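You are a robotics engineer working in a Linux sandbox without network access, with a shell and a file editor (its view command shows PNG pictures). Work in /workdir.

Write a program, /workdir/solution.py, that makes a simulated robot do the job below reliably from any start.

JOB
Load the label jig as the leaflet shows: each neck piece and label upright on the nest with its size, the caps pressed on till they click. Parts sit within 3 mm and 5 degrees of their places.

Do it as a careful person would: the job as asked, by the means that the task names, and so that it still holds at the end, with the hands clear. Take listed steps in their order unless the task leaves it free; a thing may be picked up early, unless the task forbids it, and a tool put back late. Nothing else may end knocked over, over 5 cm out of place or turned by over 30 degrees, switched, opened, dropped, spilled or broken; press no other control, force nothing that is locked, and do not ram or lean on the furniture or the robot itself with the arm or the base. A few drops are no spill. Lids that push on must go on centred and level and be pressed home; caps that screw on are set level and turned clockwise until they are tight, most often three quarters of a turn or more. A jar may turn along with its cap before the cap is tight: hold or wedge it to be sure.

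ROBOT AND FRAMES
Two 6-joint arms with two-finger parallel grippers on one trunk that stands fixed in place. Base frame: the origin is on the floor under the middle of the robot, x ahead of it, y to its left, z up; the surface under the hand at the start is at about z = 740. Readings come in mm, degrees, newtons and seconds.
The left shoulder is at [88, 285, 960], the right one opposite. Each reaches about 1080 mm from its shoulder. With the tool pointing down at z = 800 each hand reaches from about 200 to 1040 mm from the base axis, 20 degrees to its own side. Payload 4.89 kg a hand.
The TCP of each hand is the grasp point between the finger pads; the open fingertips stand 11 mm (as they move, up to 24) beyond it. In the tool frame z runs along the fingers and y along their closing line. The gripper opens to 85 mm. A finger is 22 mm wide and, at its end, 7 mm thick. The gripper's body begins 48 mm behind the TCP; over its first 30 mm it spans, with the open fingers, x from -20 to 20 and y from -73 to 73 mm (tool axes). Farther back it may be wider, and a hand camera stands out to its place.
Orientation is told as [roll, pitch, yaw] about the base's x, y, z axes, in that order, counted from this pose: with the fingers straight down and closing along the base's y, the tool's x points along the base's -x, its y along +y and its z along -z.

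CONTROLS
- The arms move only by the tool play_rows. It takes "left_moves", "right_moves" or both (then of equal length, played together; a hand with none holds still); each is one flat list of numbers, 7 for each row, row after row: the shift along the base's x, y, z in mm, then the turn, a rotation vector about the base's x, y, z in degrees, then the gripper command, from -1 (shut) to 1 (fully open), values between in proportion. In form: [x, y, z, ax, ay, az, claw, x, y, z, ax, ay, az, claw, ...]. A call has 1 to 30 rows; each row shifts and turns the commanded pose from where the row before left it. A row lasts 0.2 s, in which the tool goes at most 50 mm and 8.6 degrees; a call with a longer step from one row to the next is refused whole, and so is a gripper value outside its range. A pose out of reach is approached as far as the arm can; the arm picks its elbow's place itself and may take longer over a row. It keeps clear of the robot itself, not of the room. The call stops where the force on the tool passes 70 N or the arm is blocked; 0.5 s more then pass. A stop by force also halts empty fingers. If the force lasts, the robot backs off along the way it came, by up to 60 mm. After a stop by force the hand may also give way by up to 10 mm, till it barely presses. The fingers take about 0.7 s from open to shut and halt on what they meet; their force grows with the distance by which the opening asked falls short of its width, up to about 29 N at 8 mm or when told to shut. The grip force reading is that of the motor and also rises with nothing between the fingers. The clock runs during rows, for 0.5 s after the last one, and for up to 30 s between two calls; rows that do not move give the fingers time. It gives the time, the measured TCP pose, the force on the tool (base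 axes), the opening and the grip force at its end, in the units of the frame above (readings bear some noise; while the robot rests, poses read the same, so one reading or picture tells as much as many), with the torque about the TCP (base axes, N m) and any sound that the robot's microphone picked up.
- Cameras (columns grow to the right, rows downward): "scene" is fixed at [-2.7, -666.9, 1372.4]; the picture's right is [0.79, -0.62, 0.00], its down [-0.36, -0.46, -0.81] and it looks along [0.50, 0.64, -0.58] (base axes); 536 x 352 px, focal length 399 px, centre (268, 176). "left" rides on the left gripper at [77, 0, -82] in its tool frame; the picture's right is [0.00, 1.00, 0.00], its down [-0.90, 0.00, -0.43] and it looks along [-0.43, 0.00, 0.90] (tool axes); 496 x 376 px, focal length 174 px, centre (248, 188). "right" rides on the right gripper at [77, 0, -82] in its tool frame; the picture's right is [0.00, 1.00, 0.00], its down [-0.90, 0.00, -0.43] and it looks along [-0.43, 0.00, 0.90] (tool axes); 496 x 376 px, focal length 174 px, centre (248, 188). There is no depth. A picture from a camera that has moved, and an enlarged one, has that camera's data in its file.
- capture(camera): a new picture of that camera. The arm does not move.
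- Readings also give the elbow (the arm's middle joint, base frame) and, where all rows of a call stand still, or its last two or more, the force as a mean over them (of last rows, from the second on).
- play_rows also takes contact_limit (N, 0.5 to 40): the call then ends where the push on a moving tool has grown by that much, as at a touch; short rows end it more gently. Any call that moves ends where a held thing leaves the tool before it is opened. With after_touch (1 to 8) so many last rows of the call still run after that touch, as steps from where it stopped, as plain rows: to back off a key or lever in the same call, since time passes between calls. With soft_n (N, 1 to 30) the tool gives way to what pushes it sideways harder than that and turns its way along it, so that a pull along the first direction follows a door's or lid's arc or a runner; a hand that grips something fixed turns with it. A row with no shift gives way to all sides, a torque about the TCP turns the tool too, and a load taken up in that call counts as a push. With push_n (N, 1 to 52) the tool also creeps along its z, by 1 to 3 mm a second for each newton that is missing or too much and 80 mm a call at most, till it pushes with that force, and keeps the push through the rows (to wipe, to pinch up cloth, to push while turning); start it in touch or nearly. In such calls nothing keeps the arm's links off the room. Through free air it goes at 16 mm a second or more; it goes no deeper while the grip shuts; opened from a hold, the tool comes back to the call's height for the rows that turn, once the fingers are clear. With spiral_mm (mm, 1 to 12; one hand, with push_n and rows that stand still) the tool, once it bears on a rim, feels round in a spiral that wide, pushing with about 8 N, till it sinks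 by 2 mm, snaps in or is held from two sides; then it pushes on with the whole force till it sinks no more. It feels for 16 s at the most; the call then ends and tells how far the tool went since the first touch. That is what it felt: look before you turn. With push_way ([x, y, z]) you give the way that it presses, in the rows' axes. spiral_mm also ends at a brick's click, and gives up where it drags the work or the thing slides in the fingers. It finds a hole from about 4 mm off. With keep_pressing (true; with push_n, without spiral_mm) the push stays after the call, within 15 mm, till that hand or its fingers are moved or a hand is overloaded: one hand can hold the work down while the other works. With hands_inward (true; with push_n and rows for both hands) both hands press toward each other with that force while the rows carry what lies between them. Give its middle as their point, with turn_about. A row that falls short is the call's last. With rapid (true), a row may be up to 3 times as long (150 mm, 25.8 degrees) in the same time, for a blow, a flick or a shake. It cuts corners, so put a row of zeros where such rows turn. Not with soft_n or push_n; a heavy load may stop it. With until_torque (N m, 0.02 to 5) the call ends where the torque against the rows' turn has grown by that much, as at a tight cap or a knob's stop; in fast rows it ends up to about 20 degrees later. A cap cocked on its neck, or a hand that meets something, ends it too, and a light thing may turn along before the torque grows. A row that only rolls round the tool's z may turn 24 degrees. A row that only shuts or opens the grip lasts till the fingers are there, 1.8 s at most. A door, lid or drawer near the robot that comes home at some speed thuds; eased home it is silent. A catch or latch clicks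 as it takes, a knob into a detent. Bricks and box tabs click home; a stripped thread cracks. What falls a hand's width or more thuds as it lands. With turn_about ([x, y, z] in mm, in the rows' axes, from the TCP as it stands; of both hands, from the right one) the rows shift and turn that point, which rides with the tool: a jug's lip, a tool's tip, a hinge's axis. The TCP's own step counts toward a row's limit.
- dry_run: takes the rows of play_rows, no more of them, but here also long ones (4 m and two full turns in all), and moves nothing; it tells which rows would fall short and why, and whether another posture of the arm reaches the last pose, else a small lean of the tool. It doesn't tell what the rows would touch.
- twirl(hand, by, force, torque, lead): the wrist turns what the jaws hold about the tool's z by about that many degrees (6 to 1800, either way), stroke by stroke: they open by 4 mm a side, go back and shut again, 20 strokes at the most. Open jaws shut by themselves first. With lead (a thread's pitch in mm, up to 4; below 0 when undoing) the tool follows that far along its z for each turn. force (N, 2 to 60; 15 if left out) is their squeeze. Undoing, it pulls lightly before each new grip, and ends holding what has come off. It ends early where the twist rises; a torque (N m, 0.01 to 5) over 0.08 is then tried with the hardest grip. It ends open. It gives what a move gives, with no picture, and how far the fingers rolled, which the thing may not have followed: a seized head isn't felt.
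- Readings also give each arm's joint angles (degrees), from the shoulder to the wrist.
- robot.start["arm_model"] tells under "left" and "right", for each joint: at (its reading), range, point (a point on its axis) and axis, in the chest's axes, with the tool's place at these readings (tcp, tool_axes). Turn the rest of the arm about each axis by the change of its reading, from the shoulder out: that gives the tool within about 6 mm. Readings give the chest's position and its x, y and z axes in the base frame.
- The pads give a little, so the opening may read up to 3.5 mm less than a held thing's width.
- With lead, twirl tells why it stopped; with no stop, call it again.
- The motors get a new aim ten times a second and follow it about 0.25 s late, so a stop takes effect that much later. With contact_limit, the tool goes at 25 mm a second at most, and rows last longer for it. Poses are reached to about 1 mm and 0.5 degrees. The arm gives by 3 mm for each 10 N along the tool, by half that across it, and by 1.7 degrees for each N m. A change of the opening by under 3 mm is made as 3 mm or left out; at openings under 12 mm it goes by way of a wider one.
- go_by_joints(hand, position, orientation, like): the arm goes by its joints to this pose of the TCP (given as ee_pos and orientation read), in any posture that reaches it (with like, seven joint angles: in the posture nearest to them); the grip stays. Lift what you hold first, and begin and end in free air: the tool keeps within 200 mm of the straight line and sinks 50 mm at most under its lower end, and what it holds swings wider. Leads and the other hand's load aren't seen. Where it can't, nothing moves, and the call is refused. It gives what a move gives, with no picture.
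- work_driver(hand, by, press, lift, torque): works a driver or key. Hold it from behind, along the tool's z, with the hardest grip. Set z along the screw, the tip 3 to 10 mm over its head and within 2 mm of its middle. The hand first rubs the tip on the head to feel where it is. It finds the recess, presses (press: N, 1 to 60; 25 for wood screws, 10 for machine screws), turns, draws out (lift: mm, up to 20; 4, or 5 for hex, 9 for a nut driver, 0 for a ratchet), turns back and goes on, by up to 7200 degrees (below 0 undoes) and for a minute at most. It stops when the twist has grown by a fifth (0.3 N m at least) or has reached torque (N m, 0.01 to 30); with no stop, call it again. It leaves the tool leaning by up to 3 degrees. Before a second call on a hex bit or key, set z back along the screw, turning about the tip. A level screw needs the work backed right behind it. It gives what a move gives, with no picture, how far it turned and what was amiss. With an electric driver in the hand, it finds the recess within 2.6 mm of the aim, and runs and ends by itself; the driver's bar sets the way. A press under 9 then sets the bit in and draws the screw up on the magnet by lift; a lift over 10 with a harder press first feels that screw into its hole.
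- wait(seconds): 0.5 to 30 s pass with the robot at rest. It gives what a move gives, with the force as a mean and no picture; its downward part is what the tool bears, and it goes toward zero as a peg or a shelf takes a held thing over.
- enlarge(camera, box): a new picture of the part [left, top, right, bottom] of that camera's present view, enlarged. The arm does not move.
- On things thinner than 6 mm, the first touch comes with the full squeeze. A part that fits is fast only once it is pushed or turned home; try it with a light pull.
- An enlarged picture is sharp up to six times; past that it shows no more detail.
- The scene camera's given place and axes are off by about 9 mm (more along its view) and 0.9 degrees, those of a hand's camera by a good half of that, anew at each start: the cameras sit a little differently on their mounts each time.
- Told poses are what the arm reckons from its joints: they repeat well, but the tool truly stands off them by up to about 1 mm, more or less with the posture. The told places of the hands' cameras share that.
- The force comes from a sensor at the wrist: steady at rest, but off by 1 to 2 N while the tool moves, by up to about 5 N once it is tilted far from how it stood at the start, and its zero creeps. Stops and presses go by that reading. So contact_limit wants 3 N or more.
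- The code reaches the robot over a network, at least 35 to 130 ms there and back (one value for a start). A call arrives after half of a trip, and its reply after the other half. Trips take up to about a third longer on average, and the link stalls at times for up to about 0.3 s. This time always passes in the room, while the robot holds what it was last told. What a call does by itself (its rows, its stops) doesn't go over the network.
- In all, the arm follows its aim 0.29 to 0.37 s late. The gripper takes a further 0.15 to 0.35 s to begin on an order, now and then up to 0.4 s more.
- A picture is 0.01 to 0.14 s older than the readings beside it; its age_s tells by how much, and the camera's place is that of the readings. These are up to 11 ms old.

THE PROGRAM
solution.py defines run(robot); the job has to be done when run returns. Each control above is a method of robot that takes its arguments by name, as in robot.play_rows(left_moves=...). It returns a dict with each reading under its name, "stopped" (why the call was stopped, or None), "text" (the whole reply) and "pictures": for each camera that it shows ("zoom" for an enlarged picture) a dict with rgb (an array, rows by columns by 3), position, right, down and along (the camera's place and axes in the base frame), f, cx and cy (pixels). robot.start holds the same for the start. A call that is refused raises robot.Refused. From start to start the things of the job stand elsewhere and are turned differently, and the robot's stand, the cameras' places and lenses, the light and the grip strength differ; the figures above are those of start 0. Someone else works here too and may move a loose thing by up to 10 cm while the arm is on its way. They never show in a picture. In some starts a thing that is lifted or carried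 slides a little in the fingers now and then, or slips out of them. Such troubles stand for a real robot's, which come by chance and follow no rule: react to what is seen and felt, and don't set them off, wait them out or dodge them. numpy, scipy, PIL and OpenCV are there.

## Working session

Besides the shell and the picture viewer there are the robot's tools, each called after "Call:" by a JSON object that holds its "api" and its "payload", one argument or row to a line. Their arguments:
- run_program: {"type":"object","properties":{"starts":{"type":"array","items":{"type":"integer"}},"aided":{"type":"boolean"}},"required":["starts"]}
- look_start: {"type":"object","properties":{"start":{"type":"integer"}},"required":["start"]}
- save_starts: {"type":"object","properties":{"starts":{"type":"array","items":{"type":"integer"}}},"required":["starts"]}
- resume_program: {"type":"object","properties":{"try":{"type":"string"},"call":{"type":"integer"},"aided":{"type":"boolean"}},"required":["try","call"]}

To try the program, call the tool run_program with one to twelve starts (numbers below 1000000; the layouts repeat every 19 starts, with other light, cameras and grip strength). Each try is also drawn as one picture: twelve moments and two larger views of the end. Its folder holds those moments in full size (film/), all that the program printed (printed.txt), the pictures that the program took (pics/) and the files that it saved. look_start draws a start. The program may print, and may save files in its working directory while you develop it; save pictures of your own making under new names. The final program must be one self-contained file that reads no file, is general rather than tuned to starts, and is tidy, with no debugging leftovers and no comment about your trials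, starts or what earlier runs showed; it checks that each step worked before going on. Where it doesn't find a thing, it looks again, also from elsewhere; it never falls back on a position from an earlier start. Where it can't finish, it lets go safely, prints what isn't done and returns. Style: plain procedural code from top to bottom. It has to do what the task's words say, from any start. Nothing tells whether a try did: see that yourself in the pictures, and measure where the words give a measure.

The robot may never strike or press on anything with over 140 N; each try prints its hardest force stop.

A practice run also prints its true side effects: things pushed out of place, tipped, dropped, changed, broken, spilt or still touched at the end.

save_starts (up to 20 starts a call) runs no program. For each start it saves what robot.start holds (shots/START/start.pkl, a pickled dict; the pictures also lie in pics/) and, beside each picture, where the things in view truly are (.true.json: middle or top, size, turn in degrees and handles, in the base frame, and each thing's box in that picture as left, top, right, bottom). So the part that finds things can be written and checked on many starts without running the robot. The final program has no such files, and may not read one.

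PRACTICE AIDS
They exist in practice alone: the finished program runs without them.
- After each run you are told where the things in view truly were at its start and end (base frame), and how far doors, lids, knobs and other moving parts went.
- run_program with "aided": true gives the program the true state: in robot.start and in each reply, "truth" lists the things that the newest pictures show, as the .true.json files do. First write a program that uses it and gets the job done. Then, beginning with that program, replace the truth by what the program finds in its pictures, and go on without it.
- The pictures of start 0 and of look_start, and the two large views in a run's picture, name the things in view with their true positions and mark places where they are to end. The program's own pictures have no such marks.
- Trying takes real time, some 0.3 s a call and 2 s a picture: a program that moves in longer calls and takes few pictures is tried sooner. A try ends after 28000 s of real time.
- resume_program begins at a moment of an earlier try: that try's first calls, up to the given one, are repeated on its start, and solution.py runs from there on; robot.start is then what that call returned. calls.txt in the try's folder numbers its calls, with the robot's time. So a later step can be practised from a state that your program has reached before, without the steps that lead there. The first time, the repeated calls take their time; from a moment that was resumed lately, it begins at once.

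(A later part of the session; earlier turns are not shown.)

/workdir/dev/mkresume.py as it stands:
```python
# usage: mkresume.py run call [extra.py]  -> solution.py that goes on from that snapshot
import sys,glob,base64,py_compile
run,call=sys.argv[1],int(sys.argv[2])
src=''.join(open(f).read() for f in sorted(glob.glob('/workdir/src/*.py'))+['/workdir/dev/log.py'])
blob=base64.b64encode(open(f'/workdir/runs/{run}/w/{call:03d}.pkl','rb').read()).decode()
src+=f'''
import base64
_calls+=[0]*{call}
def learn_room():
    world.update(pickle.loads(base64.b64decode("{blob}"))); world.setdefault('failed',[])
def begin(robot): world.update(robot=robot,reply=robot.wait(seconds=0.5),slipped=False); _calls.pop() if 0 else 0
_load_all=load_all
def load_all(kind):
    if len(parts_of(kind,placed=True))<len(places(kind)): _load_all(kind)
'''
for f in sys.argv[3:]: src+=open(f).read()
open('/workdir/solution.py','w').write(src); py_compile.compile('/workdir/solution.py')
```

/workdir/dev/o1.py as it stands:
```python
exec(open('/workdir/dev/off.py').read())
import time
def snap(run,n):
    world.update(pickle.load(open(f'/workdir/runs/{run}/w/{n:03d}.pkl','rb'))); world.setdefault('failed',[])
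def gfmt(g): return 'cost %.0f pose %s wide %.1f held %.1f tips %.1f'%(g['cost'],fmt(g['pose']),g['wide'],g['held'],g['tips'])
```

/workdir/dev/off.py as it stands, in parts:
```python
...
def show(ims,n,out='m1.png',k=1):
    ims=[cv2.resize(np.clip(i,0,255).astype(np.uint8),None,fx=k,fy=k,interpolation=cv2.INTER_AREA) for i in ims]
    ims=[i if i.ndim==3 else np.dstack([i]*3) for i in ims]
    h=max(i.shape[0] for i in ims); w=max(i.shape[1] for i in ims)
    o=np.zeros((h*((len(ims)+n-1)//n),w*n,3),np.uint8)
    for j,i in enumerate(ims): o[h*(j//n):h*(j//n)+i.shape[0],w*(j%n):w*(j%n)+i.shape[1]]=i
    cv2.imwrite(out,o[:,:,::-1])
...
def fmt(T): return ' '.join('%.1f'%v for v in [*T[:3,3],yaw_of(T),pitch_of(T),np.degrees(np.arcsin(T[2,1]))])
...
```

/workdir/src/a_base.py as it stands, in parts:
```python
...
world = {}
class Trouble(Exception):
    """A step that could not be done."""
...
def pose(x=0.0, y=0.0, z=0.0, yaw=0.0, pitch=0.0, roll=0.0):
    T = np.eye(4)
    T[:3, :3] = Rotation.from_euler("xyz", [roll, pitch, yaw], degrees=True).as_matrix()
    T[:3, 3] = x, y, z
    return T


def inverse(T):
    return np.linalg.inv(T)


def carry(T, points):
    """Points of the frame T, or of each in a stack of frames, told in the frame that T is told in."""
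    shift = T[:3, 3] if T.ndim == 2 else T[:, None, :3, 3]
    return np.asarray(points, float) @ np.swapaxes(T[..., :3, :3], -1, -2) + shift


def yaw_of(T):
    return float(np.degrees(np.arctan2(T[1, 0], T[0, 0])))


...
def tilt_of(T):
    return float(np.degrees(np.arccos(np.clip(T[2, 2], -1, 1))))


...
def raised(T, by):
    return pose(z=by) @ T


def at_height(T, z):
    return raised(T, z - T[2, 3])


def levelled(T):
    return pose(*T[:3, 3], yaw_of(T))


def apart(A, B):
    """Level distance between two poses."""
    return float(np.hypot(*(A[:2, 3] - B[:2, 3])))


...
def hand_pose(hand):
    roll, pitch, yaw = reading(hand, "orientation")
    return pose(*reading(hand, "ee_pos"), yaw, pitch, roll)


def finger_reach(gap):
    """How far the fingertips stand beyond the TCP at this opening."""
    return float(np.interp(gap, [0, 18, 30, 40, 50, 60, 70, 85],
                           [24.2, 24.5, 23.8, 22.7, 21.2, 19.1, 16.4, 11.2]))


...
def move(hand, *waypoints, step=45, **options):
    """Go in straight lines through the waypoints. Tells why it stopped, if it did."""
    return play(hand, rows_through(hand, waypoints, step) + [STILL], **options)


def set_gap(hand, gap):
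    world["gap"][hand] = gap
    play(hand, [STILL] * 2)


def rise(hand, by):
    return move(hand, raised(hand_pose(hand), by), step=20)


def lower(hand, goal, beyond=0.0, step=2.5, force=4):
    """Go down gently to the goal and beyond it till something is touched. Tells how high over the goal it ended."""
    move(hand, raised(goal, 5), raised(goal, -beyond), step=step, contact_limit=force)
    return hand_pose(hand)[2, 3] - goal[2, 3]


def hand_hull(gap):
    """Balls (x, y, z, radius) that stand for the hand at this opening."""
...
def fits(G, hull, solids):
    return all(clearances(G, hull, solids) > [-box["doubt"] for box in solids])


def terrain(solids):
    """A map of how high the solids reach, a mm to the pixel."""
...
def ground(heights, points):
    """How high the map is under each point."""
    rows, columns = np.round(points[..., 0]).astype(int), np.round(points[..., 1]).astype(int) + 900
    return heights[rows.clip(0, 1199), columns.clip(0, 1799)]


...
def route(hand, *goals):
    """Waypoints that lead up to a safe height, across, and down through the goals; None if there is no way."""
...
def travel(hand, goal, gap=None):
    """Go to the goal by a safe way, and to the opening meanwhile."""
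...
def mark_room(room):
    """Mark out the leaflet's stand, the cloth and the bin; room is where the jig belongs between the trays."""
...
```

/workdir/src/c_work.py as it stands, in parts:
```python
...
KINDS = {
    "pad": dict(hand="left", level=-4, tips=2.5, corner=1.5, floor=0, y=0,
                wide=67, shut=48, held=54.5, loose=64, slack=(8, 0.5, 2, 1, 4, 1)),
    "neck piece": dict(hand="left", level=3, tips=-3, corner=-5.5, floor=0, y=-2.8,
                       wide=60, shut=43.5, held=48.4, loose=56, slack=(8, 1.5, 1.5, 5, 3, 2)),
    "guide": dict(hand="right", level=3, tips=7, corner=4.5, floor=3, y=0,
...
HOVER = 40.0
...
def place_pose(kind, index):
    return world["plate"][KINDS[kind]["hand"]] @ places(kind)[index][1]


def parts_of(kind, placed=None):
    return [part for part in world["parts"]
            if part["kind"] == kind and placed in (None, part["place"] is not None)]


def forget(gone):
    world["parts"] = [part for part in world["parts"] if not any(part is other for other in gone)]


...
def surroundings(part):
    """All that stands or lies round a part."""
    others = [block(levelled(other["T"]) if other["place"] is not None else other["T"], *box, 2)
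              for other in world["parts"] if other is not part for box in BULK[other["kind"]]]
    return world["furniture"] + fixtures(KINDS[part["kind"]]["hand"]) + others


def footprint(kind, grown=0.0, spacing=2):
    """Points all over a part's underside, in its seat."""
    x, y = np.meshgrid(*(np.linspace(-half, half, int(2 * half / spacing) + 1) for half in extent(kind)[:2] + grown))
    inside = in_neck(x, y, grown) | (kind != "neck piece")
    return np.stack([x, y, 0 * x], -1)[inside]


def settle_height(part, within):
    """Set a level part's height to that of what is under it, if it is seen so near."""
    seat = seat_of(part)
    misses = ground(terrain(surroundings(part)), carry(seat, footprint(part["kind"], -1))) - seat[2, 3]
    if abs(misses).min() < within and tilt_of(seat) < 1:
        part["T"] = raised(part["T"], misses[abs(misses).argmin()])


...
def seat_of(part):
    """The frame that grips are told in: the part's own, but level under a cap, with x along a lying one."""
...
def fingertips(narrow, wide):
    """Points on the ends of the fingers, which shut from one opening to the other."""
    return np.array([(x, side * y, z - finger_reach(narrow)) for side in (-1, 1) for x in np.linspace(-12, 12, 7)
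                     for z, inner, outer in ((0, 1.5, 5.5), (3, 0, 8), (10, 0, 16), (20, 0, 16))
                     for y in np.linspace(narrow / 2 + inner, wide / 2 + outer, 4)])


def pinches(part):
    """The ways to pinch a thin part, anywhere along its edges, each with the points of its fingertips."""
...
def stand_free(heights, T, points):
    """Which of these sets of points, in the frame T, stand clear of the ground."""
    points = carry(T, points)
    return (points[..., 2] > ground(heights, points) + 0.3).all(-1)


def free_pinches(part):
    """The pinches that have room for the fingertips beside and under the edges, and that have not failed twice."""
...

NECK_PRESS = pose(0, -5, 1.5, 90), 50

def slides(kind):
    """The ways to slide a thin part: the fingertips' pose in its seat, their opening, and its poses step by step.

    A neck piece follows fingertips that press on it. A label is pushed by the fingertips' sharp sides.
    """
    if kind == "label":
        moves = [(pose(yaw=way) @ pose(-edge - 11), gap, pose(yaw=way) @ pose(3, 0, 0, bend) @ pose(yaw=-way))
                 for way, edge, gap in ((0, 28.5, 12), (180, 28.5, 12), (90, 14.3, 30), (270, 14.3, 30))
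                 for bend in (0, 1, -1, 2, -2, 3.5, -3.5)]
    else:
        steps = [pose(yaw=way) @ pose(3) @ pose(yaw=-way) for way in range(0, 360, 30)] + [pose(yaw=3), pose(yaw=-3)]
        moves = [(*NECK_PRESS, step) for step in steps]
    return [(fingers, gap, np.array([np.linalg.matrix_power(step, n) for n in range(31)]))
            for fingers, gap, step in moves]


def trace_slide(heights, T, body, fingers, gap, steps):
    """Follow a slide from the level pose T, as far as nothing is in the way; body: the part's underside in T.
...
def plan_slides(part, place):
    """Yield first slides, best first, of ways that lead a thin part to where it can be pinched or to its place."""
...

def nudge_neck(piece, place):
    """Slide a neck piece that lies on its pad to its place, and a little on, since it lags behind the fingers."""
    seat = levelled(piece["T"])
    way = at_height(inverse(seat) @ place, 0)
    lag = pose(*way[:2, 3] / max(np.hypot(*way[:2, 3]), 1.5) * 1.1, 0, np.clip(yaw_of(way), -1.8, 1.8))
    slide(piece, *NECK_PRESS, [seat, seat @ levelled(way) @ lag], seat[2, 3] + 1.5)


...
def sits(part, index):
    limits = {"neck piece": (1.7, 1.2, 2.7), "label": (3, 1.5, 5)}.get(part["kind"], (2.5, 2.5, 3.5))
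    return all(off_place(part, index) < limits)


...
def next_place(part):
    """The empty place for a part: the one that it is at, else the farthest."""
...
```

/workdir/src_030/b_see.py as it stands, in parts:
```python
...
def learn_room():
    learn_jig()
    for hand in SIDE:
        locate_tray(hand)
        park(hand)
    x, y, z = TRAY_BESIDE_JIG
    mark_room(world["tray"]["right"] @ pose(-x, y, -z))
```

```bash
cd /workdir && python3 - <<'EOF'
s=open('src/b_see.py').read()
s=s.replace('mark_room(world["tray"]["right"] @ pose(-x, y, -z))','mark_room(world["tray"]["left"] @ pose(-x, -y, -z))')
open('src/b_see.py','w').write(s)
EOF
cat > /tmp/a.py <<'EOF'
exec(open('/workdir/dev/o1.py').read())
def case(run,n,rel,size=None,idx=None):
    snap(run,n); P=world['plate']['right']
    ps=parts_of('label',placed=False)
    print(run,n,[(p['size'],fmt(inverse(P)@p['T'])) for p in ps])
    return ps,P
for run,n in (('030_start27',878),('030_start27',891),('030_start17',655),('030_start17',713),('030_start34',877),('030_start34',949)):
    ps,P=case(run,n,None)
    for p in ps:
        if abs((inverse(P)@p['T'])[1,3]+195)<6: continue
        p['examined']=True
        t=time.time(); g=free_pinches(p); g.sort(key=lambda g:g['cost'])
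        print('  ',p['size'],fmt(inverse(P)@p['T']),'pinches',len(g))
        for x in g[:2]: print('      ',gfmt(x))
        if not g:
            place=place_pose('label',next_place(p)); t=time.time()
            for k,(fingers,gap,way,floor) in zip(range(3),plan_slides(p,place)):
                print('      slide %.1fs'%(time.time()-t),'fingers',fmt(fingers),gap,'|',fmt(inverse(P)@way[0]),'->',fmt(inverse(P)@way[-1]),'floor %.1f'%(floor-P[2,3]))
            print('      done %.1fs'%(time.time()-t))
EOF
timeout 550 python3 /tmp/a.py
```

```text
030_start27 878 [('L', '-115.3 -126.3 -12.0 -86.8 -0.0 -0.3')]
   L -115.3 -126.3 -12.0 -86.8 -0.0 -0.3 pinches 0
      done 0.6s
030_start27 891 [('L', '-115.4 -126.3 -12.0 -86.8 -0.1 -0.3')]
   L -115.4 -126.3 -12.0 -86.8 -0.1 -0.3 pinches 0
      done 0.6s
030_start17 655 [('S', '4.6 -42.5 3.6 -88.1 -0.2 -16.6'), ('M', '80.4 -197.2 3.0 -90.0 -0.1 -0.1'), ('L', '-129.5 -196.7 3.0 -90.0 0.4 -0.3')]
   S 4.6 -42.5 3.6 -88.1 -0.2 -16.6 pinches 0
      done 0.5s
030_start17 713 [('S', '4.6 -42.5 3.6 -88.1 -0.2 -16.6')]
   S 4.6 -42.5 3.6 -88.1 -0.2 -16.6 pinches 0
      done 0.5s
030_start34 877 [('L', '-99.5 -189.8 3.0 -89.7 -0.0 0.0'), ('XL', '0.4 -85.0 4.3 -87.0 -0.0 -20.2'), ('M', '110.7 -188.7 3.0 -89.7 -0.2 -0.2')]
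   XL 0.4 -85.0 4.3 -87.0 -0.0 -20.2 pinches 0
      done 0.5s
   M 110.7 -188.7 3.0 -89.7 -0.2 -0.2 pinches 441
       cost 0 pose 0.0 0.0 19.6 0.0 -0.0 0.0 wide 37.0 held 28.1 tips -4.3
       cost 0 pose 0.0 0.0 19.6 180.0 -0.0 0.0 wide 37.0 held 28.1 tips -4.3
030_start34 949 [('XL', '0.5 -85.3 5.0 -87.0 -0.1 1.4'), ('M', '44.2 -59.9 11.7 -90.3 -0.2 -8.1')]
   XL 0.5 -85.3 5.0 -87.0 -0.1 1.4 pinches 2
       cost 64 pose 0.0 9.0 15.3 90.0 -0.0 0.0 wide 66.5 held 57.6 tips -4.3
       cost 80 pose 0.0 9.0 16.4 90.0 -0.0 0.0 wide 66.5 held 57.6 tips -3.2
   M 44.2 -59.9 11.7 -90.3 -0.2 -8.1 pinches 0
      slide 0.1s fingers -0.0 -25.3 0.0 90.0 -0.0 0.0 30 | 44.2 -59.9 8.8 -90.3 -0.0 0.0 -> 50.2 -59.9 8.8 -90.3 -0.0 0.0 floor 11.8
      slide 0.1s fingers -0.0 -25.3 0.0 90.0 -0.0 0.0 30 | 44.2 -59.9 8.8 -90.3 -0.0 0.0 -> 50.2 -59.8 8.8 -88.3 -0.0 0.0 floor 11.8
      slide 0.1s fingers -0.0 -25.3 0.0 90.0 -0.0 0.0 30 | 44.2 -59.9 8.8 -90.3 -0.0 0.0 -> 50.2 -60.0 8.8 -92.3 -0.0 0.0 floor 11.8
      done 0.1s
```

```bash
cd /workdir && cat > /tmp/a.py <<'EOF'
exec(open('/workdir/dev/o1.py').read())
snap('030_start17',713); P=world['plate']['right']; part=parts_of('label',placed=False)[0]; part['examined']=True
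kind='label'; heights=terrain(surroundings(part))
seat, moves = seat_of(part), slides(kind)
body = carry(seat, footprint(kind, -0.5, 4 if kind == "label" else 7))
level = ground(heights, body[body[:, 2] < body[:, 2].min() + 1.5]).max()
start = at_height(levelled(seat), min(level, body[:, 2].min() + 1.5))
body = carry(inverse(start), body)
body[:, 2] = body[:, 2].clip(0) * (tilt_of(seat) > 1)
print(fmt(inverse(P)@start))
for fingers,gap,steps in moves[::7]:
    T=start
    way = T @ steps
    under = ground(heights, carry(way, body)) - T[2, 3]
    tips = np.concatenate([fingertips(gap, gap) + [x, 0, finger_reach(gap)] for x in (0, -3)])
    floor = (ground(heights, carry(way @ fingers, tips)) - tips[:, 2]).max(1)
    print(fmt(fingers),np.round((under-body[:,2]).max(1),1),np.round(floor-T[2,3],1))
x,y=np.meshgrid(np.arange(-70,90,.5),np.arange(-170,170,.5),indexing='ij')
h=ground(heights,carry(P,np.stack([x,y,0*x],-1)))-P[2,3]
im=cv2.applyColorMap(np.clip((h+12)*8,0,255).astype(np.uint8),cv2.COLORMAP_JET)[:,:,::-1].copy()
for p in carry(inverse(P)@start,body): cv2.circle(im,(int((p[1]+170)*2),int((p[0]+70)*2)),1,(255,255,255))
show([im],1,k=1.5)
EOF
python3 /tmp/a.py
```

```text
4.6 -42.5 -0.0 -88.1 -0.0 0.0
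-39.5 0.0 0.0 0.0 -0.0 0.0 [0. 0. 0. 0. 0. 0. 0. 0. 0. 0. 0. 0. 0. 0. 0. 0. 0. 0. 0. 0. 0. 0. 0. 0.
 0. 0. 0. 0. 0. 0. 0.] [5.9 5.  5.  5.  5.  5.  5.  5.  5.  5.  5.  5.  5.  5.  4.4 1.9 1.9 1.9
 1.9 1.9 1.9 1.9 1.9 1.9 1.9 1.9 2.  2.  2.  2.  2. ]
39.5 -0.0 0.0 180.0 -0.0 0.0 [0.  0.  0.  0.  0.  0.  0.  0.  0.  1.5 1.5 1.5 1.5 1.5 1.5 1.5 1.5 1.5
 1.5 1.5 1.5 1.5 1.5 1.5 1.5 1.5 1.5 1.5 1.5 1.5 1.5] [2.  2.  1.9 1.9 1.9 1.9 1.9 1.9 1.9 1.9 1.9 1.9 1.9 1.9 5.  5.  5.  5.
 5.  5.  5.  5.  5.  5.  5.  5.  5.  5.9 5.9 5.9 5.9]
-0.0 -25.3 0.0 90.0 -0.0 0.0 [ 0.   0.   8.9  8.9 11.9 11.9 11.9 11.9 11.9 11.9 29.9 29.9 29.9 29.9
 29.9 29.  27.7 27.7 26.4 25.1 23.8 23.8 22.5  8.4  7.1  5.8  5.8  4.5
  1.5  1.5  0. ] [19.9 19.9 11.9 11.9 11.9 11.9 11.9  8.9  8.9  5.   5.   8.9  8.9 11.9
 11.9 11.9 11.9 11.9 19.9 19.9 19.9 19.9 19.9 19.9 19.9 19.9 19.9 19.9
 19.9 19.9 19.9]
0.0 25.3 0.0 -90.0 -0.0 0.0 [ 0.   1.5  2.8  4.5  5.8  5.8  7.1  8.4 22.5 23.8 23.8 25.1 26.4 27.7
 27.7 29.  29.9 29.9 29.9 29.9 11.9 11.9 11.9 11.9 11.9 11.9 11.9  8.9
  8.9  0.   0. ] [11.9 11.9 11.9 11.9 11.9 11.9  8.9  8.9  5.   5.   8.9  8.9 11.9 11.9
 11.9 11.9 19.9 19.9 19.9 19.9 19.9 19.9 19.9 19.9 19.9 19.9 19.9 19.9
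 19.9 19.9 11.9]
```

View /workdir/m1.png

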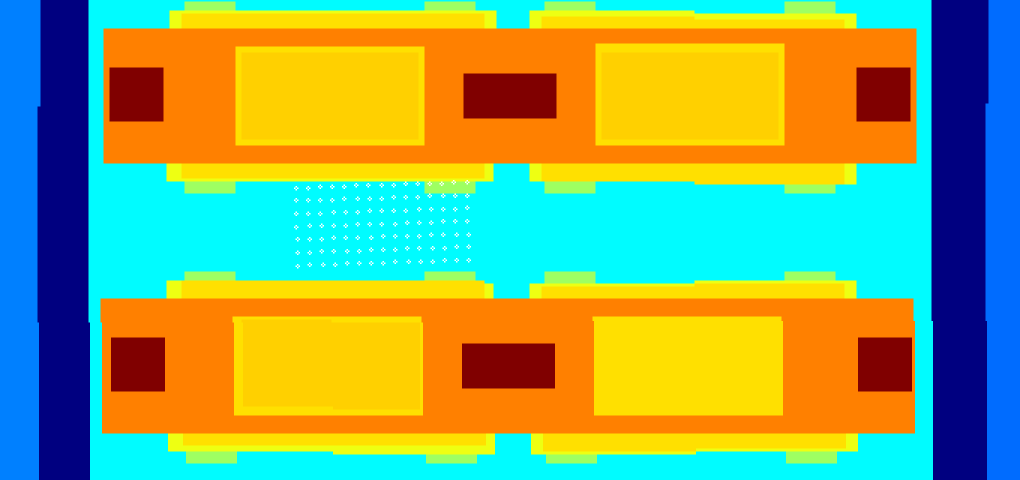

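```bash
cd /workdir && python3 - <<'EOF'
s=open('src/c_work.py').read()
s=s.replace('''        moves = [(pose(yaw=way) @ pose(-edge - 11), gap, pose(yaw=way) @ pose(3, 0, 0, bend) @ pose(yaw=-way))
                 for way, edge, gap in ((0, 28.5, 12), (180, 28.5, 12), (90, 14.3, 30), (270, 14.3, 30))
                 for bend in (0, 1, -1, 2, -2, 3.5, -3.5)]
''','''        sides = [(0, 28.5, 12), (180, 28.5, 12), (90, 14.3, 30), (270, 14.3, 30)]
        pushes = [(*side, bend) for side in sides for bend in (0, 1, -1, 2, -2, 3.5, -3.5)]
        pushes += [(way, edge, 0, 0) for way, edge, _ in sides]
        moves = [(pose(yaw=way) @ pose(-edge - 11), gap, pose(yaw=way) @ pose(3, 0, 0, bend) @ pose(yaw=-way))
                 for way, edge, gap, bend in pushes]
''')
open('src/c_work.py','w').write(s)
EOF
cat >> dev/o1.py <<'EOF'
def plan(p,count=2,chain=True):
    P=world['plate'][KINDS[p['kind']]['hand']]; p['examined']=True
    for step in range(8):
        g=free_pinches(p); g.sort(key=lambda g:g['cost'])
        print('  ',p['size'],fmt(inverse(P)@p['T']),'pinches',len(g), gfmt(g[0]) if g else '')
        place=place_pose(p['kind'],next_place(p)); t=time.time()
        if g or sits(p,next_place(p)): return
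        r=next(plan_slides(p,place),None)
        if r is None: print('      NO PLAN %.1fs'%(time.time()-t)); return
        fingers,gap,way,floor=r
        print('      slide %.1fs'%(time.time()-t),'fingers',fmt(fingers),gap,'->',fmt(inverse(P)@way[-1]),'floor %.1f'%(floor-P[2,3]))
        p['T']=way[-1]; settle_height(p,5)
EOF
cat > /tmp/a.py <<'EOF'
exec(open('/workdir/dev/o1.py').read())
for run,n in (('030_start17',713),('030_start34',877)):
    snap(run,n); P=world['plate']['right']
    for p in parts_of('label',placed=False):
        if abs((inverse(P)@p['T'])[1,3]+195)>8: print(run); plan(p)
for rel in ((-30,-195,-4,-90),(-30,-260,-4,-60),(6,-230,-4,0),(45,-185,-4,10),(-160,-60,-12,-70),(-82,-60,0,-90),(6,-128,0,0),(6,-100,12.5,0),(30,-60,12.5,0),(51,-60,12.5,0),(51,-60,12.5,-45),(51,-102,12.5,-90),(53.5,-62,9.5,-90),(-120,-126,-12,-87),(6,-150,-2,0),(6,0,12.5,10),(112,-60,-12,-90)):
    snap('030_start17',713); P=world['plate']['right']; p=parts_of('label',placed=False)[0]
    p['size']='M'; forget([q for q in parts_of('label',True) if q['size']=='M'])
    p['T']=P@pose(*rel); print(rel); plan(p)
EOF
timeout 570 python3 /tmp/a.py
```

```text
030_start17
   S 4.6 -42.5 3.6 -88.1 -0.2 -16.6 pinches 0 
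      NO PLAN 0.6s
030_start34
   XL 0.4 -85.0 4.3 -87.0 -0.0 -20.2 pinches 0 
      NO PLAN 0.5s
(-30, -195, -4, -90)
   M -30.0 -195.0 -4.0 -90.0 -0.0 0.0 pinches 0 
      NO PLAN 1.8s
(-30, -260, -4, -60)
   M -30.0 -260.0 -4.0 -60.0 -0.0 0.0 pinches 0 
      slide 7.6s fingers -39.5 0.0 0.0 0.0 -0.0 0.0 12 -> -28.5 -345.9 -4.0 -120.0 -0.0 0.0 floor -4.0
   M -28.5 -345.9 -4.0 -120.0 -0.0 0.0 pinches 0 
      slide 0.5s fingers -39.5 0.0 0.0 0.0 -0.0 0.0 12 -> -51.2 -413.7 -4.0 -96.0 -0.0 0.0 floor -4.0
   M -51.2 -413.7 -4.0 -96.0 -0.0 0.0 pinches 33 cost 45 pose 30.0 0.0 19.6 0.0 -0.0 0.0 wide 37.0 held 28.1 tips -4.3
(6, -230, -4, 0)
   M 6.0 -230.0 -4.0 0.0 -0.0 0.0 pinches 0 
      NO PLAN 35.6s
(45, -185, -4, 10)
   M 45.0 -185.0 -4.0 10.0 -0.0 0.0 pinches 0 
      NO PLAN 0.5s
(-160, -60, -12, -70)
   M -160.0 -60.0 -12.0 -70.0 -0.0 0.0 pinches 0 
      slide 0.9s fingers -39.5 0.0 0.0 0.0 -0.0 0.0 12 -> -153.2 -73.3 -12.0 -52.5 -0.0 0.0 floor -12.0
   M -153.2 -73.3 -12.0 -52.5 -0.0 0.0 pinches 0 
      slide 0.6s fingers 39.5 -0.0 0.0 180.0 -0.0 0.0 12 -> -232.0 -39.0 -12.0 7.5 -0.0 0.0 floor -12.0
   M -232.0 -39.0 -12.0 7.5 -0.0 0.0 pinches 24 cost 57 pose -33.0 0.0 19.6 0.0 -0.0 0.0 wide 37.0 held 28.1 tips -4.3
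(-82, -60, 0, -90)
   M -82.0 -60.0 0.0 -90.0 -0.0 0.0 pinches 0 
      NO PLAN 0.7s
(6, -128, 0, 0)
   M 6.0 -128.0 0.0 0.0 -0.0 0.0 pinches 0 
      NO PLAN 0.5s
(6, -100, 12.5, 0)
   M 6.0 -100.0 12.5 0.0 -0.0 0.0 pinches 135 cost 0 pose 0.0 0.0 19.6 0.0 -0.0 0.0 wide 37.0 held 28.1 tips -4.3
(30, -60, 12.5, 0)
   M 30.0 -60.0 12.5 0.0 -0.0 0.0 pinches 119 cost 21 pose -21.0 0.0 19.6 0.0 -0.0 0.0 wide 37.0 held 28.1 tips -4.3
(51, -60, 12.5, 0)
   M 51.0 -60.0 12.5 0.0 -0.0 0.0 pinches 57 cost 16 pose 0.0 0.0 20.7 0.0 -0.0 0.0 wide 37.0 held 28.1 tips -3.2
(51, -60, 12.5, -45)
   M 51.0 -60.0 12.5 -45.0 -0.0 0.0 pinches 0 
      slide 0.1s fingers -0.0 -25.3 0.0 90.0 -0.0 0.0 30 -> 55.4 -55.9 11.9 -52.0 -0.0 0.0 floor 11.9
   M 55.4 -55.9 11.9 -52.0 -0.0 0.0 pinches 0 
      slide 0.9s fingers 39.5 -0.0 0.0 180.0 -0.0 0.0 12 -> 44.8 -45.3 11.9 -34.5 -0.0 0.0 floor 11.9
   M 44.8 -45.3 11.9 -34.5 -0.0 0.0 pinches 0 
      slide 0.1s fingers -39.5 0.0 0.0 0.0 -0.0 0.0 12 -> 52.1 -50.5 11.9 -37.5 -0.0 0.0 floor 11.9
   M 52.1 -50.5 11.9 -37.5 -0.0 0.0 pinches 0 
      slide 0.9s fingers -0.0 -25.3 0.0 90.0 -0.0 0.0 30 -> 57.6 -43.4 11.9 -37.5 -0.0 0.0 floor 11.9
   M 57.6 -43.4 11.9 -37.5 -0.0 0.0 pinches 0 
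      slide 0.6s fingers 39.5 -0.0 0.0 180.0 -0.0 0.0 12 -> 33.2 -32.8 11.9 -6.0 -0.0 0.0 floor 11.9
   M 33.2 -32.8 11.9 -6.0 -0.0 0.0 pinches 56 cost 34 pose -24.5 0.0 19.7 180.0 10.0 0.0 wide 37.0 held 28.1 tips -4.3
(51, -102, 12.5, -90)
   M 51.0 -102.0 12.5 -90.0 -0.0 0.0 pinches 0 
      NO PLAN 0.5s
(53.5, -62, 9.5, -90)
   M 53.5 -62.0 9.5 -90.0 -0.0 0.0 pinches 0 
      NO PLAN 0.6s
(-120, -126, -12, -87)
   M -120.0 -126.0 -12.0 -87.0 -0.0 0.0 pinches 0 
      NO PLAN 0.8s
(6, -150, -2, 0)
   M 6.0 -150.0 -2.0 0.0 -0.0 0.0 pinches 5 cost 92 pose -0.0 -0.6 17.7 90.0 20.0 0.0 wide 65.3 held 56.4 tips -3.2
(6, 0, 12.5, 10)
   M 6.0 0.0 12.5 10.0 -0.0 0.0 pinches 81 cost 10 pose 3.5 0.0 19.7 0.0 10.0 0.0 wide 37.0 held 28.1 tips -4.3
(112, -60, -12, -90)
   M 112.0 -60.0 -12.0 -90.0 -0.0 0.0 pinches 0 
      NO PLAN 1.8s
```

```bash
cd /workdir && cat >> dev/o1.py <<'EOF'
def why(part,sel=slice(None,None,7)):
    part['examined']=True
    kind=part['kind']; heights=terrain(surroundings(part)); P=world['plate']['right']
    seat, moves = seat_of(part), slides(kind)
    body = carry(seat, footprint(kind, -0.5, 4 if kind == "label" else 7))
    level = ground(heights, body[body[:, 2] < body[:, 2].min() + 1.5]).max()
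    start = at_height(levelled(seat), min(level, body[:, 2].min() + 1.5))
    body = carry(inverse(start), body)
    body[:, 2] = body[:, 2].clip(0) * (tilt_of(seat) > 1)
    for fingers,gap,steps in moves[:28:7]+moves[28:]:
        way,floor,flat,borne=trace_slide(heights,start,body,fingers,gap,steps)
        print('   ',fmt(fingers),gap,len(way),''.join('fB'[int(b)] if f else '-' for f,b in zip(flat,borne)),np.round(floor[-1:]-P[2,3],1))
EOF
cat > /tmp/a.py <<'EOF'
exec(open('/workdir/dev/o1.py').read())
snap('030_start17',713); why(parts_of('label',placed=False)[0])
for rel in ((-30,-195,-4,-90),(6,-230,-4,0),(-82,-60,0,-90),(6,-128,0,0),(51,-102,12.5,-90),(53.5,-62,9.5,-90)):
    snap('030_start17',713); P=world['plate']['right']; p=parts_of('label',placed=False)[0]
    p['size']='M'; forget([q for q in parts_of('label',True) if q['size']=='M'])
    p['T']=P@pose(*rel); print(rel); why(p)
EOF
timeout 570 python3 /tmp/a.py
```

```text
    -39.5 0.0 0.0 0.0 -0.0 0.0 12 0  []
    39.5 -0.0 0.0 180.0 -0.0 0.0 12 9 --------- [2.]
    -0.0 -25.3 0.0 90.0 -0.0 0.0 30 0  []
    0.0 25.3 0.0 -90.0 -0.0 0.0 30 0  []
    -39.5 0.0 0.0 0.0 -0.0 0.0 0 7 -----BB [-0.]
    39.5 -0.0 0.0 180.0 -0.0 0.0 0 9 --------- [-0.]
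    -0.0 -25.3 0.0 90.0 -0.0 0.0 0 0  []
    0.0 25.3 0.0 -90.0 -0.0 0.0 0 0  []
(-30, -195, -4, -90)
    -39.5 0.0 0.0 0.0 -0.0 0.0 12 0  []
    39.5 -0.0 0.0 180.0 -0.0 0.0 12 9 BBBBBBBBB [-4.]
    -0.0 -25.3 0.0 90.0 -0.0 0.0 30 0  []
    0.0 25.3 0.0 -90.0 -0.0 0.0 30 0  []
    -39.5 0.0 0.0 0.0 -0.0 0.0 0 0  []
    39.5 -0.0 0.0 180.0 -0.0 0.0 0 9 BBBBBBBBB [-4.]
    -0.0 -25.3 0.0 90.0 -0.0 0.0 0 0  []
    0.0 25.3 0.0 -90.0 -0.0 0.0 0 0  []
(6, -230, -4, 0)
    -39.5 0.0 0.0 0.0 -0.0 0.0 12 31 BBBBBBBBBBBBBBBBBBBBBBBBBBBBBBB [-4.]
    39.5 -0.0 0.0 180.0 -0.0 0.0 12 31 BBBBBBBBBBBBBBBBBBBBBBBBBBBBBBB [-4.]
    -0.0 -25.3 0.0 90.0 -0.0 0.0 30 1 B [-4.]
    0.0 25.3 0.0 -90.0 -0.0 0.0 30 31 BBBBBBBBBBBBBBBBBBBBBBBBBBBBBBB [-4.]
    -39.5 0.0 0.0 0.0 -0.0 0.0 0 31 BBBBBBBBBBBBBBBBBBBBBBBBBBBBBBB [-4.]
    39.5 -0.0 0.0 180.0 -0.0 0.0 0 31 BBBBBBBBBBBBBBBBBBBBBBBBBBBBBBB [-4.]
    -0.0 -25.3 0.0 90.0 -0.0 0.0 0 1 B [-4.]
    0.0 25.3 0.0 -90.0 -0.0 0.0 0 0  []
(-82, -60, 0, -90)
    -39.5 0.0 0.0 0.0 -0.0 0.0 12 0  []
    39.5 -0.0 0.0 180.0 -0.0 0.0 12 0  []
    -0.0 -25.3 0.0 90.0 -0.0 0.0 30 1 B [-0.]
    0.0 25.3 0.0 -90.0 -0.0 0.0 30 0  []
    -39.5 0.0 0.0 0.0 -0.0 0.0 0 2 BB [-0.]
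    39.5 -0.0 0.0 180.0 -0.0 0.0 0 1 B [-0.]
    -0.0 -25.3 0.0 90.0 -0.0 0.0 0 1 B [-0.]
    0.0 25.3 0.0 -90.0 -0.0 0.0 0 0  []
(6, -128, 0, 0)
    -39.5 0.0 0.0 0.0 -0.0 0.0 12 0  []
    39.5 -0.0 0.0 180.0 -0.0 0.0 12 0  []
    -0.0 -25.3 0.0 90.0 -0.0 0.0 30 0  []
    0.0 25.3 0.0 -90.0 -0.0 0.0 30 0  []
    -39.5 0.0 0.0 0.0 -0.0 0.0 0 0  []
    39.5 -0.0 0.0 180.0 -0.0 0.0 0 0  []
    -0.0 -25.3 0.0 90.0 -0.0 0.0 0 0  []
    0.0 25.3 0.0 -90.0 -0.0 0.0 0 0  []
(51, -102, 12.5, -90)
    -39.5 0.0 0.0 0.0 -0.0 0.0 12 0  []
    39.5 -0.0 0.0 180.0 -0.0 0.0 12 0  []
    -0.0 -25.3 0.0 90.0 -0.0 0.0 30 0  []
    0.0 25.3 0.0 -90.0 -0.0 0.0 30 0  []
    -39.5 0.0 0.0 0.0 -0.0 0.0 0 0  []
    39.5 -0.0 0.0 180.0 -0.0 0.0 0 0  []
    -0.0 -25.3 0.0 90.0 -0.0 0.0 0 0  []
    0.0 25.3 0.0 -90.0 -0.0 0.0 0 0  []
(53.5, -62, 9.5, -90)
    -39.5 0.0 0.0 0.0 -0.0 0.0 12 0  []
    39.5 -0.0 0.0 180.0 -0.0 0.0 12 0  []
    -0.0 -25.3 0.0 90.0 -0.0 0.0 30 0  []
    0.0 25.3 0.0 -90.0 -0.0 0.0 30 0  []
    -39.5 0.0 0.0 0.0 -0.0 0.0 0 0  []
    39.5 -0.0 0.0 180.0 -0.0 0.0 0 0  []
    -0.0 -25.3 0.0 90.0 -0.0 0.0 0 0  []
    0.0 25.3 0.0 -90.0 -0.0 0.0 0 0  []
```

```bash
cd /workdir && python3 - <<'EOF'
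s=open('src/c_work.py').read()
a=s.index('NECK_PRESS = '); b=s.index('def nudge_neck')
new='''NECK_PRESS = pose(0, -5, 0, 90), 50


def slides(kind):
    """The ways to slide a thin part: the fingertips' pose in its seat, their opening, and its poses step by step.

    A neck piece follows fingertips that press on it. A label is pushed by the sharp sides of leaning fingertips.
    """
    if kind == "label":
        sides = [(0, 28.5, 12), (180, 28.5, 12), (90, 14.3, 30), (270, 14.3, 30)]
        pushes = [(*side, bend) for side in sides for bend in (0, 1, -1, 2, -2, 3.5, -3.5)]
        pushes += [(way, edge, 0, 0) for way, edge, _ in sides]
        moves = [(pose(yaw=way) @ pose(-edge, pitch=20) @ pose(-11), gap,
                  pose(yaw=way) @ pose(3, 0, 0, bend) @ pose(yaw=-way)) for way, edge, gap, bend in pushes]
    else:
        steps = [pose(yaw=way) @ pose(3) @ pose(yaw=-way) for way in range(0, 360, 30)] + [pose(yaw=3), pose(yaw=-3)]
        moves = [(*NECK_PRESS, step) for step in steps]
    return [(fingers, gap, np.array([np.linalg.matrix_power(step, n) for n in range(31)]))
            for fingers, gap, step in moves]


def stepped_back(fingers):
    """Where fingertips come down to slide a part: a little behind its edge, if they lean to push it."""
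    return fingers if tilt_of(fingers) < 1 else at_height(fingers @ pose(-2.5), fingers[2, 3])


def trace_slide(heights, T, body, fingers, gap, steps):
    """Follow a slide from the level pose T, as far as nothing is in the way; body: the part's underside in T.

    Gives for each step the pose, how low the fingertips can stay, whether the part lies flat, and whether it is borne.
    """
    way = T @ steps
    under = ground(heights, carry(way, body)) - T[2, 3]
    flat = (under < 0.9).all(1)
    tips = carry(stepped_back(fingers), fingertips(gap, gap) * [0.9, 1, 1] + [0, 0, finger_reach(gap)])
    floor = (ground(heights, carry(way, tips)) - tips[:, 2] + tips[:, 2].min()).max(1)
    floor = np.maximum(np.maximum.accumulate(floor), T[2, 3] - 2.5)
    edge = body[np.argsort(np.linalg.norm(body[:, :2] - fingers[:2, 3], axis=1))[:3], 2].min()
    free = ((under < body[:, 2] + 1.2).all(1) & (flat | ~np.maximum.accumulate(flat))
            & (floor < T[2, 3] + edge + (0.9 if tilt_of(fingers) > 1 else 2.4)))
    angles = np.radians(range(0, 360, 45))
    reaches = body[:, :2] @ [np.cos(angles), np.sin(angles)]
    borne = np.where(under[..., None] > -0.9, reaches, 0).max(1).min(1) > 3
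    count = np.logical_and.accumulate(free).sum()
    return way[:count], floor[:count], flat[:count], borne[:count]


def plan_slides(part, place):
    """Yield first slides, best first, of ways that lead a thin part to where it can be pinched or to its place."""
    kind, heights = part["kind"], terrain(surroundings(part))
    seat, moves = seat_of(part), slides(kind)
    body = carry(seat, footprint(kind, -1.5, 4 if kind == "label" else 7))
    level = ground(heights, body[body[:, 2] < body[:, 2].min() + 1.5]).max()
    start = at_height(levelled(seat), min(level, body[:, 2].min() + 1.5))
    body = carry(inverse(start), body)
    body[:, 2] = body[:, 2].clip(0) * (tilt_of(seat) > 1)
    if kind == "label" and apart(start, place) < 25:
        def error(T):
            return np.linalg.norm((carry(T, body) - carry(place, body))[:, :2], axis=1).mean()
        nudges = [(error(way[n]), fingers, gap, way[:n + 1], floor[n]) for fingers, gap, steps in moves
                  for way, floor, _, _ in [trace_slide(heights, start, body, fingers, gap, steps)]
                  for n in range(1, len(way)) if error(way[n]) < error(start) - 1]
        yield from (nudge[1:] for nudge in sorted(nudges, key=lambda nudge: nudge[0])[:12])
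    grips, tips = pinches(part)
    tips = tips[[number for number, grip in enumerate(grips) if grip["cost"] < 90 and yaw_of(grip["pose"]) < 100]]
    roomy = ndimage.maximum_filter(heights, 3)
    to_edge = ndimage.distance_transform_edt(ndimage.maximum_filter(heights, 17) > start[2, 3] - 5)
    queue, known, order = [(0, 0, 0, start, None, False)], set(), itertools.count(1)
    while queue and len(known) < 6000:
        _, _, cost, T, first, arrived = heapq.heappop(queue)
        if arrived:
            yield first
            continue
        for fingers, gap, steps in moves:
            way, floor, flat, borne = trace_slide(heights, T, body * [1, 1, first is None], fingers, gap, steps)
            for n in range(1, len(way)):
                if not borne[n] and flat[n]:
                    break
                cell = tuple(np.round([*way[n][:2, 3] / 3, yaw_of(way[n]) / 8]))
                if flat[n] and cell not in known:
                    overhangs = (ground(heights, carry(way[n], body)) < T[2, 3] - 3).mean() > 0.15
                    arrived = overhangs and stand_free(roomy, way[n], tips).any()
                    if arrived or n % 6 == 0 or n == len(way) - 1:
                        known.add(cell)
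                        rank = -1 if arrived else cost + n + 1.5 * ground(to_edge, way[n][:3, 3])
                        opening = first or (fingers, gap, way[:n + 1], floor[n])
                        heapq.heappush(queue, (rank, next(order), cost + 30 + n, way[n], opening, arrived))
                    if arrived:
                        break


def slide(part, fingers, gap, way, floor):
    """Bring the fingertips down by feel and slide a thin part through the poses of the way. Tells whether it could."""
    hand, pushed = KINDS[part["kind"]]["hand"], part["kind"] == "label"
    tips = [raised(T, floor - way[0][2, 3]) for T in (way[0] @ stepped_back(fingers), *(T @ fingers for T in way[1:]))]
    paths = [[T @ pose(z=finger_reach(gap), yaw=turn) for T in tips] for turn in (0, 180)]
    paths = (path for path in sorted(paths, key=lambda path: max(abs(yaw_of(G)) for G in path))
             if all(fits(G, hand_hull(gap), world["furniture"]) for G in path))
    path = next((path for path in paths if route(hand, raised(path[0], 15), path[0], path[-1])), None)
    if path is None:
        return False
    travel(hand, raised(path[0], 15), gap=gap)
    set_gap(hand, gap)
    felt = lower(hand, path[0], beyond=2.5, force=3)
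    if felt > 2.5:
        raise Trouble(f"the fingers met something at the {part['kind']}")
    depth = 0.7 if felt < -1.9 else (0.8 if pushed else 1.5) - felt
    move(hand, raised(path[0], 1.5))
    for lift in (0, 0.6, 1.2, 1.8):
        nearest = min(range(len(path)), key=lambda n: apart(path[n], hand_pose(hand)))
        rest = [raised(G, lift - depth) for G in path[max(0, nearest - 1):]]
        if not move(hand, *rest, step=5, contact_limit=3.5 if felt < -1.9 else 9):
            break
    part["T"] = way[-1]
    rise(hand, HOVER)
    return True


'''
s=s[:a]+new+s[b:]
open('src/c_work.py','w').write(s)
s=open('dev/o1.py').read().replace('footprint(kind, -0.5','footprint(kind, -1.5'); open('dev/o1.py','w').write(s)
EOF
cat > /tmp/b.py <<'EOF'
exec(open('/workdir/dev/o1.py').read())
for run,n in (('030_start17',713),('030_start34',877),('030_start27',878)):
    snap(run,n); P=world['plate']['right']
    for p in parts_of('label',placed=False):
        if abs((inverse(P)@p['T'])[1,3]+195)>8: print(run); plan(p)
for rel in ((-30,-195,-4,-90),(-30,-260,-4,-60),(6,-235,-4,0),(45,-185,-4,60),(-160,-60,-12,-70),(-82,-60,0,-90),(6,-128,0,0),(51,-60,12.5,-45),(53.5,-62,9.5,-90),(-120,-126,-12,-87),(112,-60,-12,-90)):
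    snap('030_start17',713); P=world['plate']['right']; p=parts_of('label',placed=False)[0]
    p['size']='M'; forget([q for q in parts_of('label',True) if q['size']=='M'])
    p['T']=P@pose(*rel); print(rel); plan(p)
EOF
timeout 570 python3 /tmp/b.py
```

```text
030_start17
   S 4.6 -42.5 3.6 -88.1 -0.2 -16.6 pinches 0 
      NO PLAN 0.7s
030_start34
   XL 0.4 -85.0 4.3 -87.0 -0.0 -20.2 pinches 0 
      NO PLAN 0.6s
030_start27
   L -115.3 -126.3 -12.0 -86.8 -0.0 -0.3 pinches 0 
      NO PLAN 0.7s
(-30, -195, -4, -90)
   M -30.0 -195.0 -4.0 -90.0 -0.0 0.0 pinches 0 
      slide 31.1s fingers -38.8 0.0 3.8 0.0 20.0 0.0 12 -> -90.4 -244.3 -4.0 165.0 -0.0 0.0 floor -4.0
   M -90.4 -244.3 -4.0 165.0 -0.0 0.0 pinches 0 
      slide 0.7s fingers -38.8 0.0 3.8 0.0 20.0 0.0 12 -> -179.3 -243.5 -4.0 -165.0 -0.0 0.0 floor -4.0
   M -179.3 -243.5 -4.0 -165.0 -0.0 0.0 pinches 0 
      slide 0.7s fingers -38.8 0.0 3.8 0.0 20.0 0.0 12 -> -188.0 -245.9 -4.0 -165.0 -0.0 0.0 floor -4.0
   M -188.0 -245.9 -4.0 -165.0 -0.0 0.0 pinches 14 cost 87 pose 33.0 0.0 19.6 0.0 -0.0 0.0 wide 37.0 held 28.1 tips -4.3
(-30, -260, -4, -60)
   M -30.0 -260.0 -4.0 -60.0 -0.0 0.0 pinches 0 
      slide 23.2s fingers 38.8 -0.0 3.8 180.0 20.0 0.0 12 -> -74.3 -234.1 -4.0 3.0 -0.0 0.0 floor -4.0
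   M -74.3 -234.1 -4.0 3.0 -0.0 0.0 pinches 0 
      slide 0.9s fingers -38.8 0.0 3.8 0.0 20.0 0.0 12 -> -26.5 -189.1 -4.0 87.0 -0.0 0.0 floor -4.0
   M -26.5 -189.1 -4.0 87.0 -0.0 0.0 pinches 0 
      slide 0.8s fingers -38.8 0.0 3.8 0.0 20.0 0.0 12 -> -24.0 -171.3 -4.0 75.0 -0.0 0.0 floor -4.0
   M -24.0 -171.3 -4.0 75.0 -0.0 0.0 pinches 0 
      slide 0.6s fingers -0.0 -24.6 3.8 90.0 20.0 0.0 30 -> -35.8 -169.3 -4.0 89.0 -0.0 0.0 floor -3.2
   M -35.8 -169.3 -4.0 89.0 -0.0 0.0 pinches 2 cost 106 pose 21.8 0.0 21.5 0.0 20.0 0.0 wide 37.0 held 28.1 tips -3.2
(6, -235, -4, 0)
   M 6.0 -235.0 -4.0 0.0 -0.0 0.0 pinches 0 
      slide 14.9s fingers -38.8 0.0 3.8 0.0 20.0 0.0 12 -> 92.1 -257.3 -4.0 -30.0 -0.0 0.0 floor -4.0
   M 92.1 -257.3 -4.0 -30.0 -0.0 0.0 pinches 0 
      slide 5.9s fingers -0.0 -24.6 3.8 90.0 20.0 0.0 30 -> 118.8 -234.3 -4.0 -72.0 -0.0 0.0 floor -4.0
   M 118.8 -234.3 -4.0 -72.0 -0.0 0.0 pinches 0 
      slide 1.3s fingers -38.8 0.0 3.8 0.0 20.0 0.0 12 -> 122.9 -251.8 -4.0 -84.0 -0.0 0.0 floor -4.0
   M 122.9 -251.8 -4.0 -84.0 -0.0 0.0 pinches 0 
      slide 0.7s fingers 38.8 -0.0 3.8 180.0 20.0 0.0 0 -> 113.8 -165.3 -4.0 -84.0 -0.0 0.0 floor -4.0
   M 113.8 -165.3 -4.0 -84.0 -0.0 0.0 pinches 5 cost 102 pose -18.8 0.0 21.5 180.0 20.0 0.0 wide 37.0 held 28.1 tips -3.2
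(45, -185, -4, 60)
   M 45.0 -185.0 -4.0 60.0 -0.0 0.0 pinches 0 
      NO PLAN 0.9s
(-160, -60, -12, -70)
   M -160.0 -60.0 -12.0 -70.0 -0.0 0.0 pinches 0 
      slide 0.6s fingers 0.0 24.6 3.8 -90.0 20.0 0.0 30 -> -227.0 -20.2 -12.0 -175.0 -0.0 0.0 floor -12.0
   M -227.0 -20.2 -12.0 -175.0 -0.0 0.0 pinches 8 cost 94 pose 29.5 -0.0 19.7 180.0 10.0 0.0 wide 37.0 held 28.1 tips -4.3
(-82, -60, 0, -90)
   M -82.0 -60.0 0.0 -90.0 -0.0 0.0 pinches 0 
      NO PLAN 0.6s
(6, -128, 0, 0)
   M 6.0 -128.0 0.0 0.0 -0.0 0.0 pinches 0 
      NO PLAN 0.6s
(51, -60, 12.5, -45)
   M 51.0 -60.0 12.5 -45.0 -0.0 0.0 pinches 0 
      slide 0.1s fingers -0.0 -24.6 3.8 90.0 20.0 0.0 30 -> 55.4 -55.9 11.9 -52.0 -0.0 0.0 floor 11.9
   M 55.4 -55.9 11.9 -52.0 -0.0 0.0 pinches 0 
      slide 0.9s fingers 38.8 -0.0 3.8 180.0 20.0 0.0 12 -> 33.2 -27.5 11.9 -52.0 -0.0 0.0 floor 11.9
   M 33.2 -27.5 11.9 -52.0 -0.0 0.0 pinches 0 
      slide 0.6s fingers -38.8 0.0 3.8 0.0 20.0 0.0 12 -> 62.8 -46.6 11.9 -10.0 -0.0 0.0 floor 11.9
   M 62.8 -46.6 11.9 -10.0 -0.0 0.0 pinches 11 cost 87 pose 23.0 0.0 20.4 0.0 -30.0 0.0 wide 37.0 held 28.1 tips -4.3
(53.5, -62, 9.5, -90)
   M 53.5 -62.0 9.5 -90.0 -0.0 0.0 pinches 0 
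      NO PLAN 0.6s
(-120, -126, -12, -87)
   M -120.0 -126.0 -12.0 -87.0 -0.0 0.0 pinches 0 
      NO PLAN 0.9s
(112, -60, -12, -90)
   M 112.0 -60.0 -12.0 -90.0 -0.0 0.0 pinches 0 
      NO PLAN 2.1s
```

```bash
cd /workdir && wc -l src/*.py && grep -n "def " src/c_work.py | sed -n '28,60p'
```

```text
  575 src/a_base.py
  330 src/b_see.py
  758 src/c_work.py
 1663 total
326:def release(part):
337:def measure_in_hand(part):
360:def touching_pose(part, T):
368:def bring_label(label, goal):
389:def put(part, index):
416:def let_go(hand):
442:def turning_grip(turn, pitch):
446:def set_down(cap, grips):
468:def right_cap(cap):
480:def press_cap(index, clicks):
502:def slides(kind):
520:def stepped_back(fingers):
525:def trace_slide(heights, T, body, fingers, gap, steps):
546:def plan_slides(part, place):
556:        def error(T):
590:def slide(part, fingers, gap, way, floor):
617:def nudge_neck(piece, place):
625:def work_free(part, place):
634:def off_place(part, index):
642:def sits(part, index):
647:def confirm(part, index):
662:def next_part(kind):
666:    def rank(part):
676:def next_place(part):
687:def load_one(kind, wary):
715:def load_all(kind):
739:def run(robot):
```

```bash
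cd /workdir && python3 dev/mkresume.py 030_start16 486 && echo ok
```

```text
ok
```

Call:
{"api": "resume_program", "payload": {
  "try": "030_start16",
  "call": 486
}}

```text
start 16: the program ran to its end; ended at 652 s after 249 calls; force stops 0; side effects: none; picture: runs/031_start16/film.png
truly, at the start (base frame, mm): label jig plate middle [445.0, -100.0, 757.0], turned -90.0 degrees; silicone pad middle [368.0, 264.0, 752.0], turned -90.0 degrees; small neck piece middle [535.0, 127.0, 756.0], turned -90.0 degrees; small neck label middle [379.0, -294.0, 755.0], turned -90.0 degrees; silicone pad middle [368.0, 126.0, 752.0], turned -90.0 degrees; medium neck piece middle [452.0, 127.0, 756.0], turned -90.0 degrees; medium neck label middle [519.0, -294.0, 755.0], turned -90.0 degrees; large neck piece middle [535.0, 263.0, 756.0], turned -90.0 degrees; large neck label middle [309.0, -294.0, 755.0], turned -90.0 degrees; silicone pad middle [282.0, 126.0, 752.0], turned -90.0 degrees; extra large neck piece middle [452.0, 263.0, 756.0], turned -90.0 degrees; extra large neck label middle [449.0, -294.0, 755.0], turned -90.0 degrees; window guide middle [404.0, -422.0, 765.0], turned 0.0 degrees; window guide middle [403.0, -497.0, 765.0], turned 0.0 degrees; clamp cap middle [591.0, -392.0, 748.0], turned -122.0 degrees; clamp cap middle [395.0, -357.0, 756.0], turned 180.0 degrees
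truly, at the end (base frame, mm): label jig plate middle [445.0, -100.0, 757.0], turned -90.0 degrees; silicone pad middle [497.0, -40.0, 756.0], turned -90.0 degrees; small neck piece middle [498.0, -41.0, 761.0], turned -90.0 degrees; small neck label middle [497.0, -40.0, 762.0], turned -91.0 degrees; silicone pad middle [497.0, -160.0, 756.0], turned -90.0 degrees; medium neck piece middle [498.0, -159.0, 761.0], turned -90.0 degrees; medium neck label middle [474.0, -290.0, 753.0], turned -151.0 degrees; silicone pad middle [407.0, -39.0, 756.0], turned 90.0 degrees; large neck piece middle [407.0, -39.0, 761.0], turned -90.0 degrees; large neck label middle [406.0, -40.0, 762.0], turned -91.0 degrees; silicone pad middle [407.0, -159.0, 756.0], turned -90.0 degrees; extra large neck piece middle [407.0, -160.0, 761.0], turned -90.0 degrees; extra large neck label middle [406.0, -160.0, 762.0], turned -90.0 degrees; window guide middle [497.0, -100.0, 772.0], turned -90.0 degrees; window guide middle [406.0, -100.0, 772.0], turned -90.0 degrees; clamp cap middle [406.0, -224.0, 773.0], turned -122.0 degrees
Trying again: a label is not in the fingers.
Trying again: the label lies where it can neither be pinched nor slid.
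Trying again: the label lies where it can neither be pinched nor slid.
Trying again: the label lies where it can neither be pinched nor slid.
Trying again: the label lies where it can neither be pinched nor slid.
Trying again: the label lies where it can neither be pinched nor slid.
Trying again: the label lies where it can neither be pinched nor slid.
Trying again: the label lies where it can neither be pinched nor slid.
Trying again: the label lies where it can neither be pinched nor slid.
Trying again: the label lies where it can neither be pinched nor slid.
Trying again: the label lies where it can neither be pinched nor slid.
Trying again: the label lies where it can neither be pinched nor slid.
Trying again: the label lies where it can neither be pinched nor slid.
Stopped: not every label could be loaded.
Not done: labels.
```

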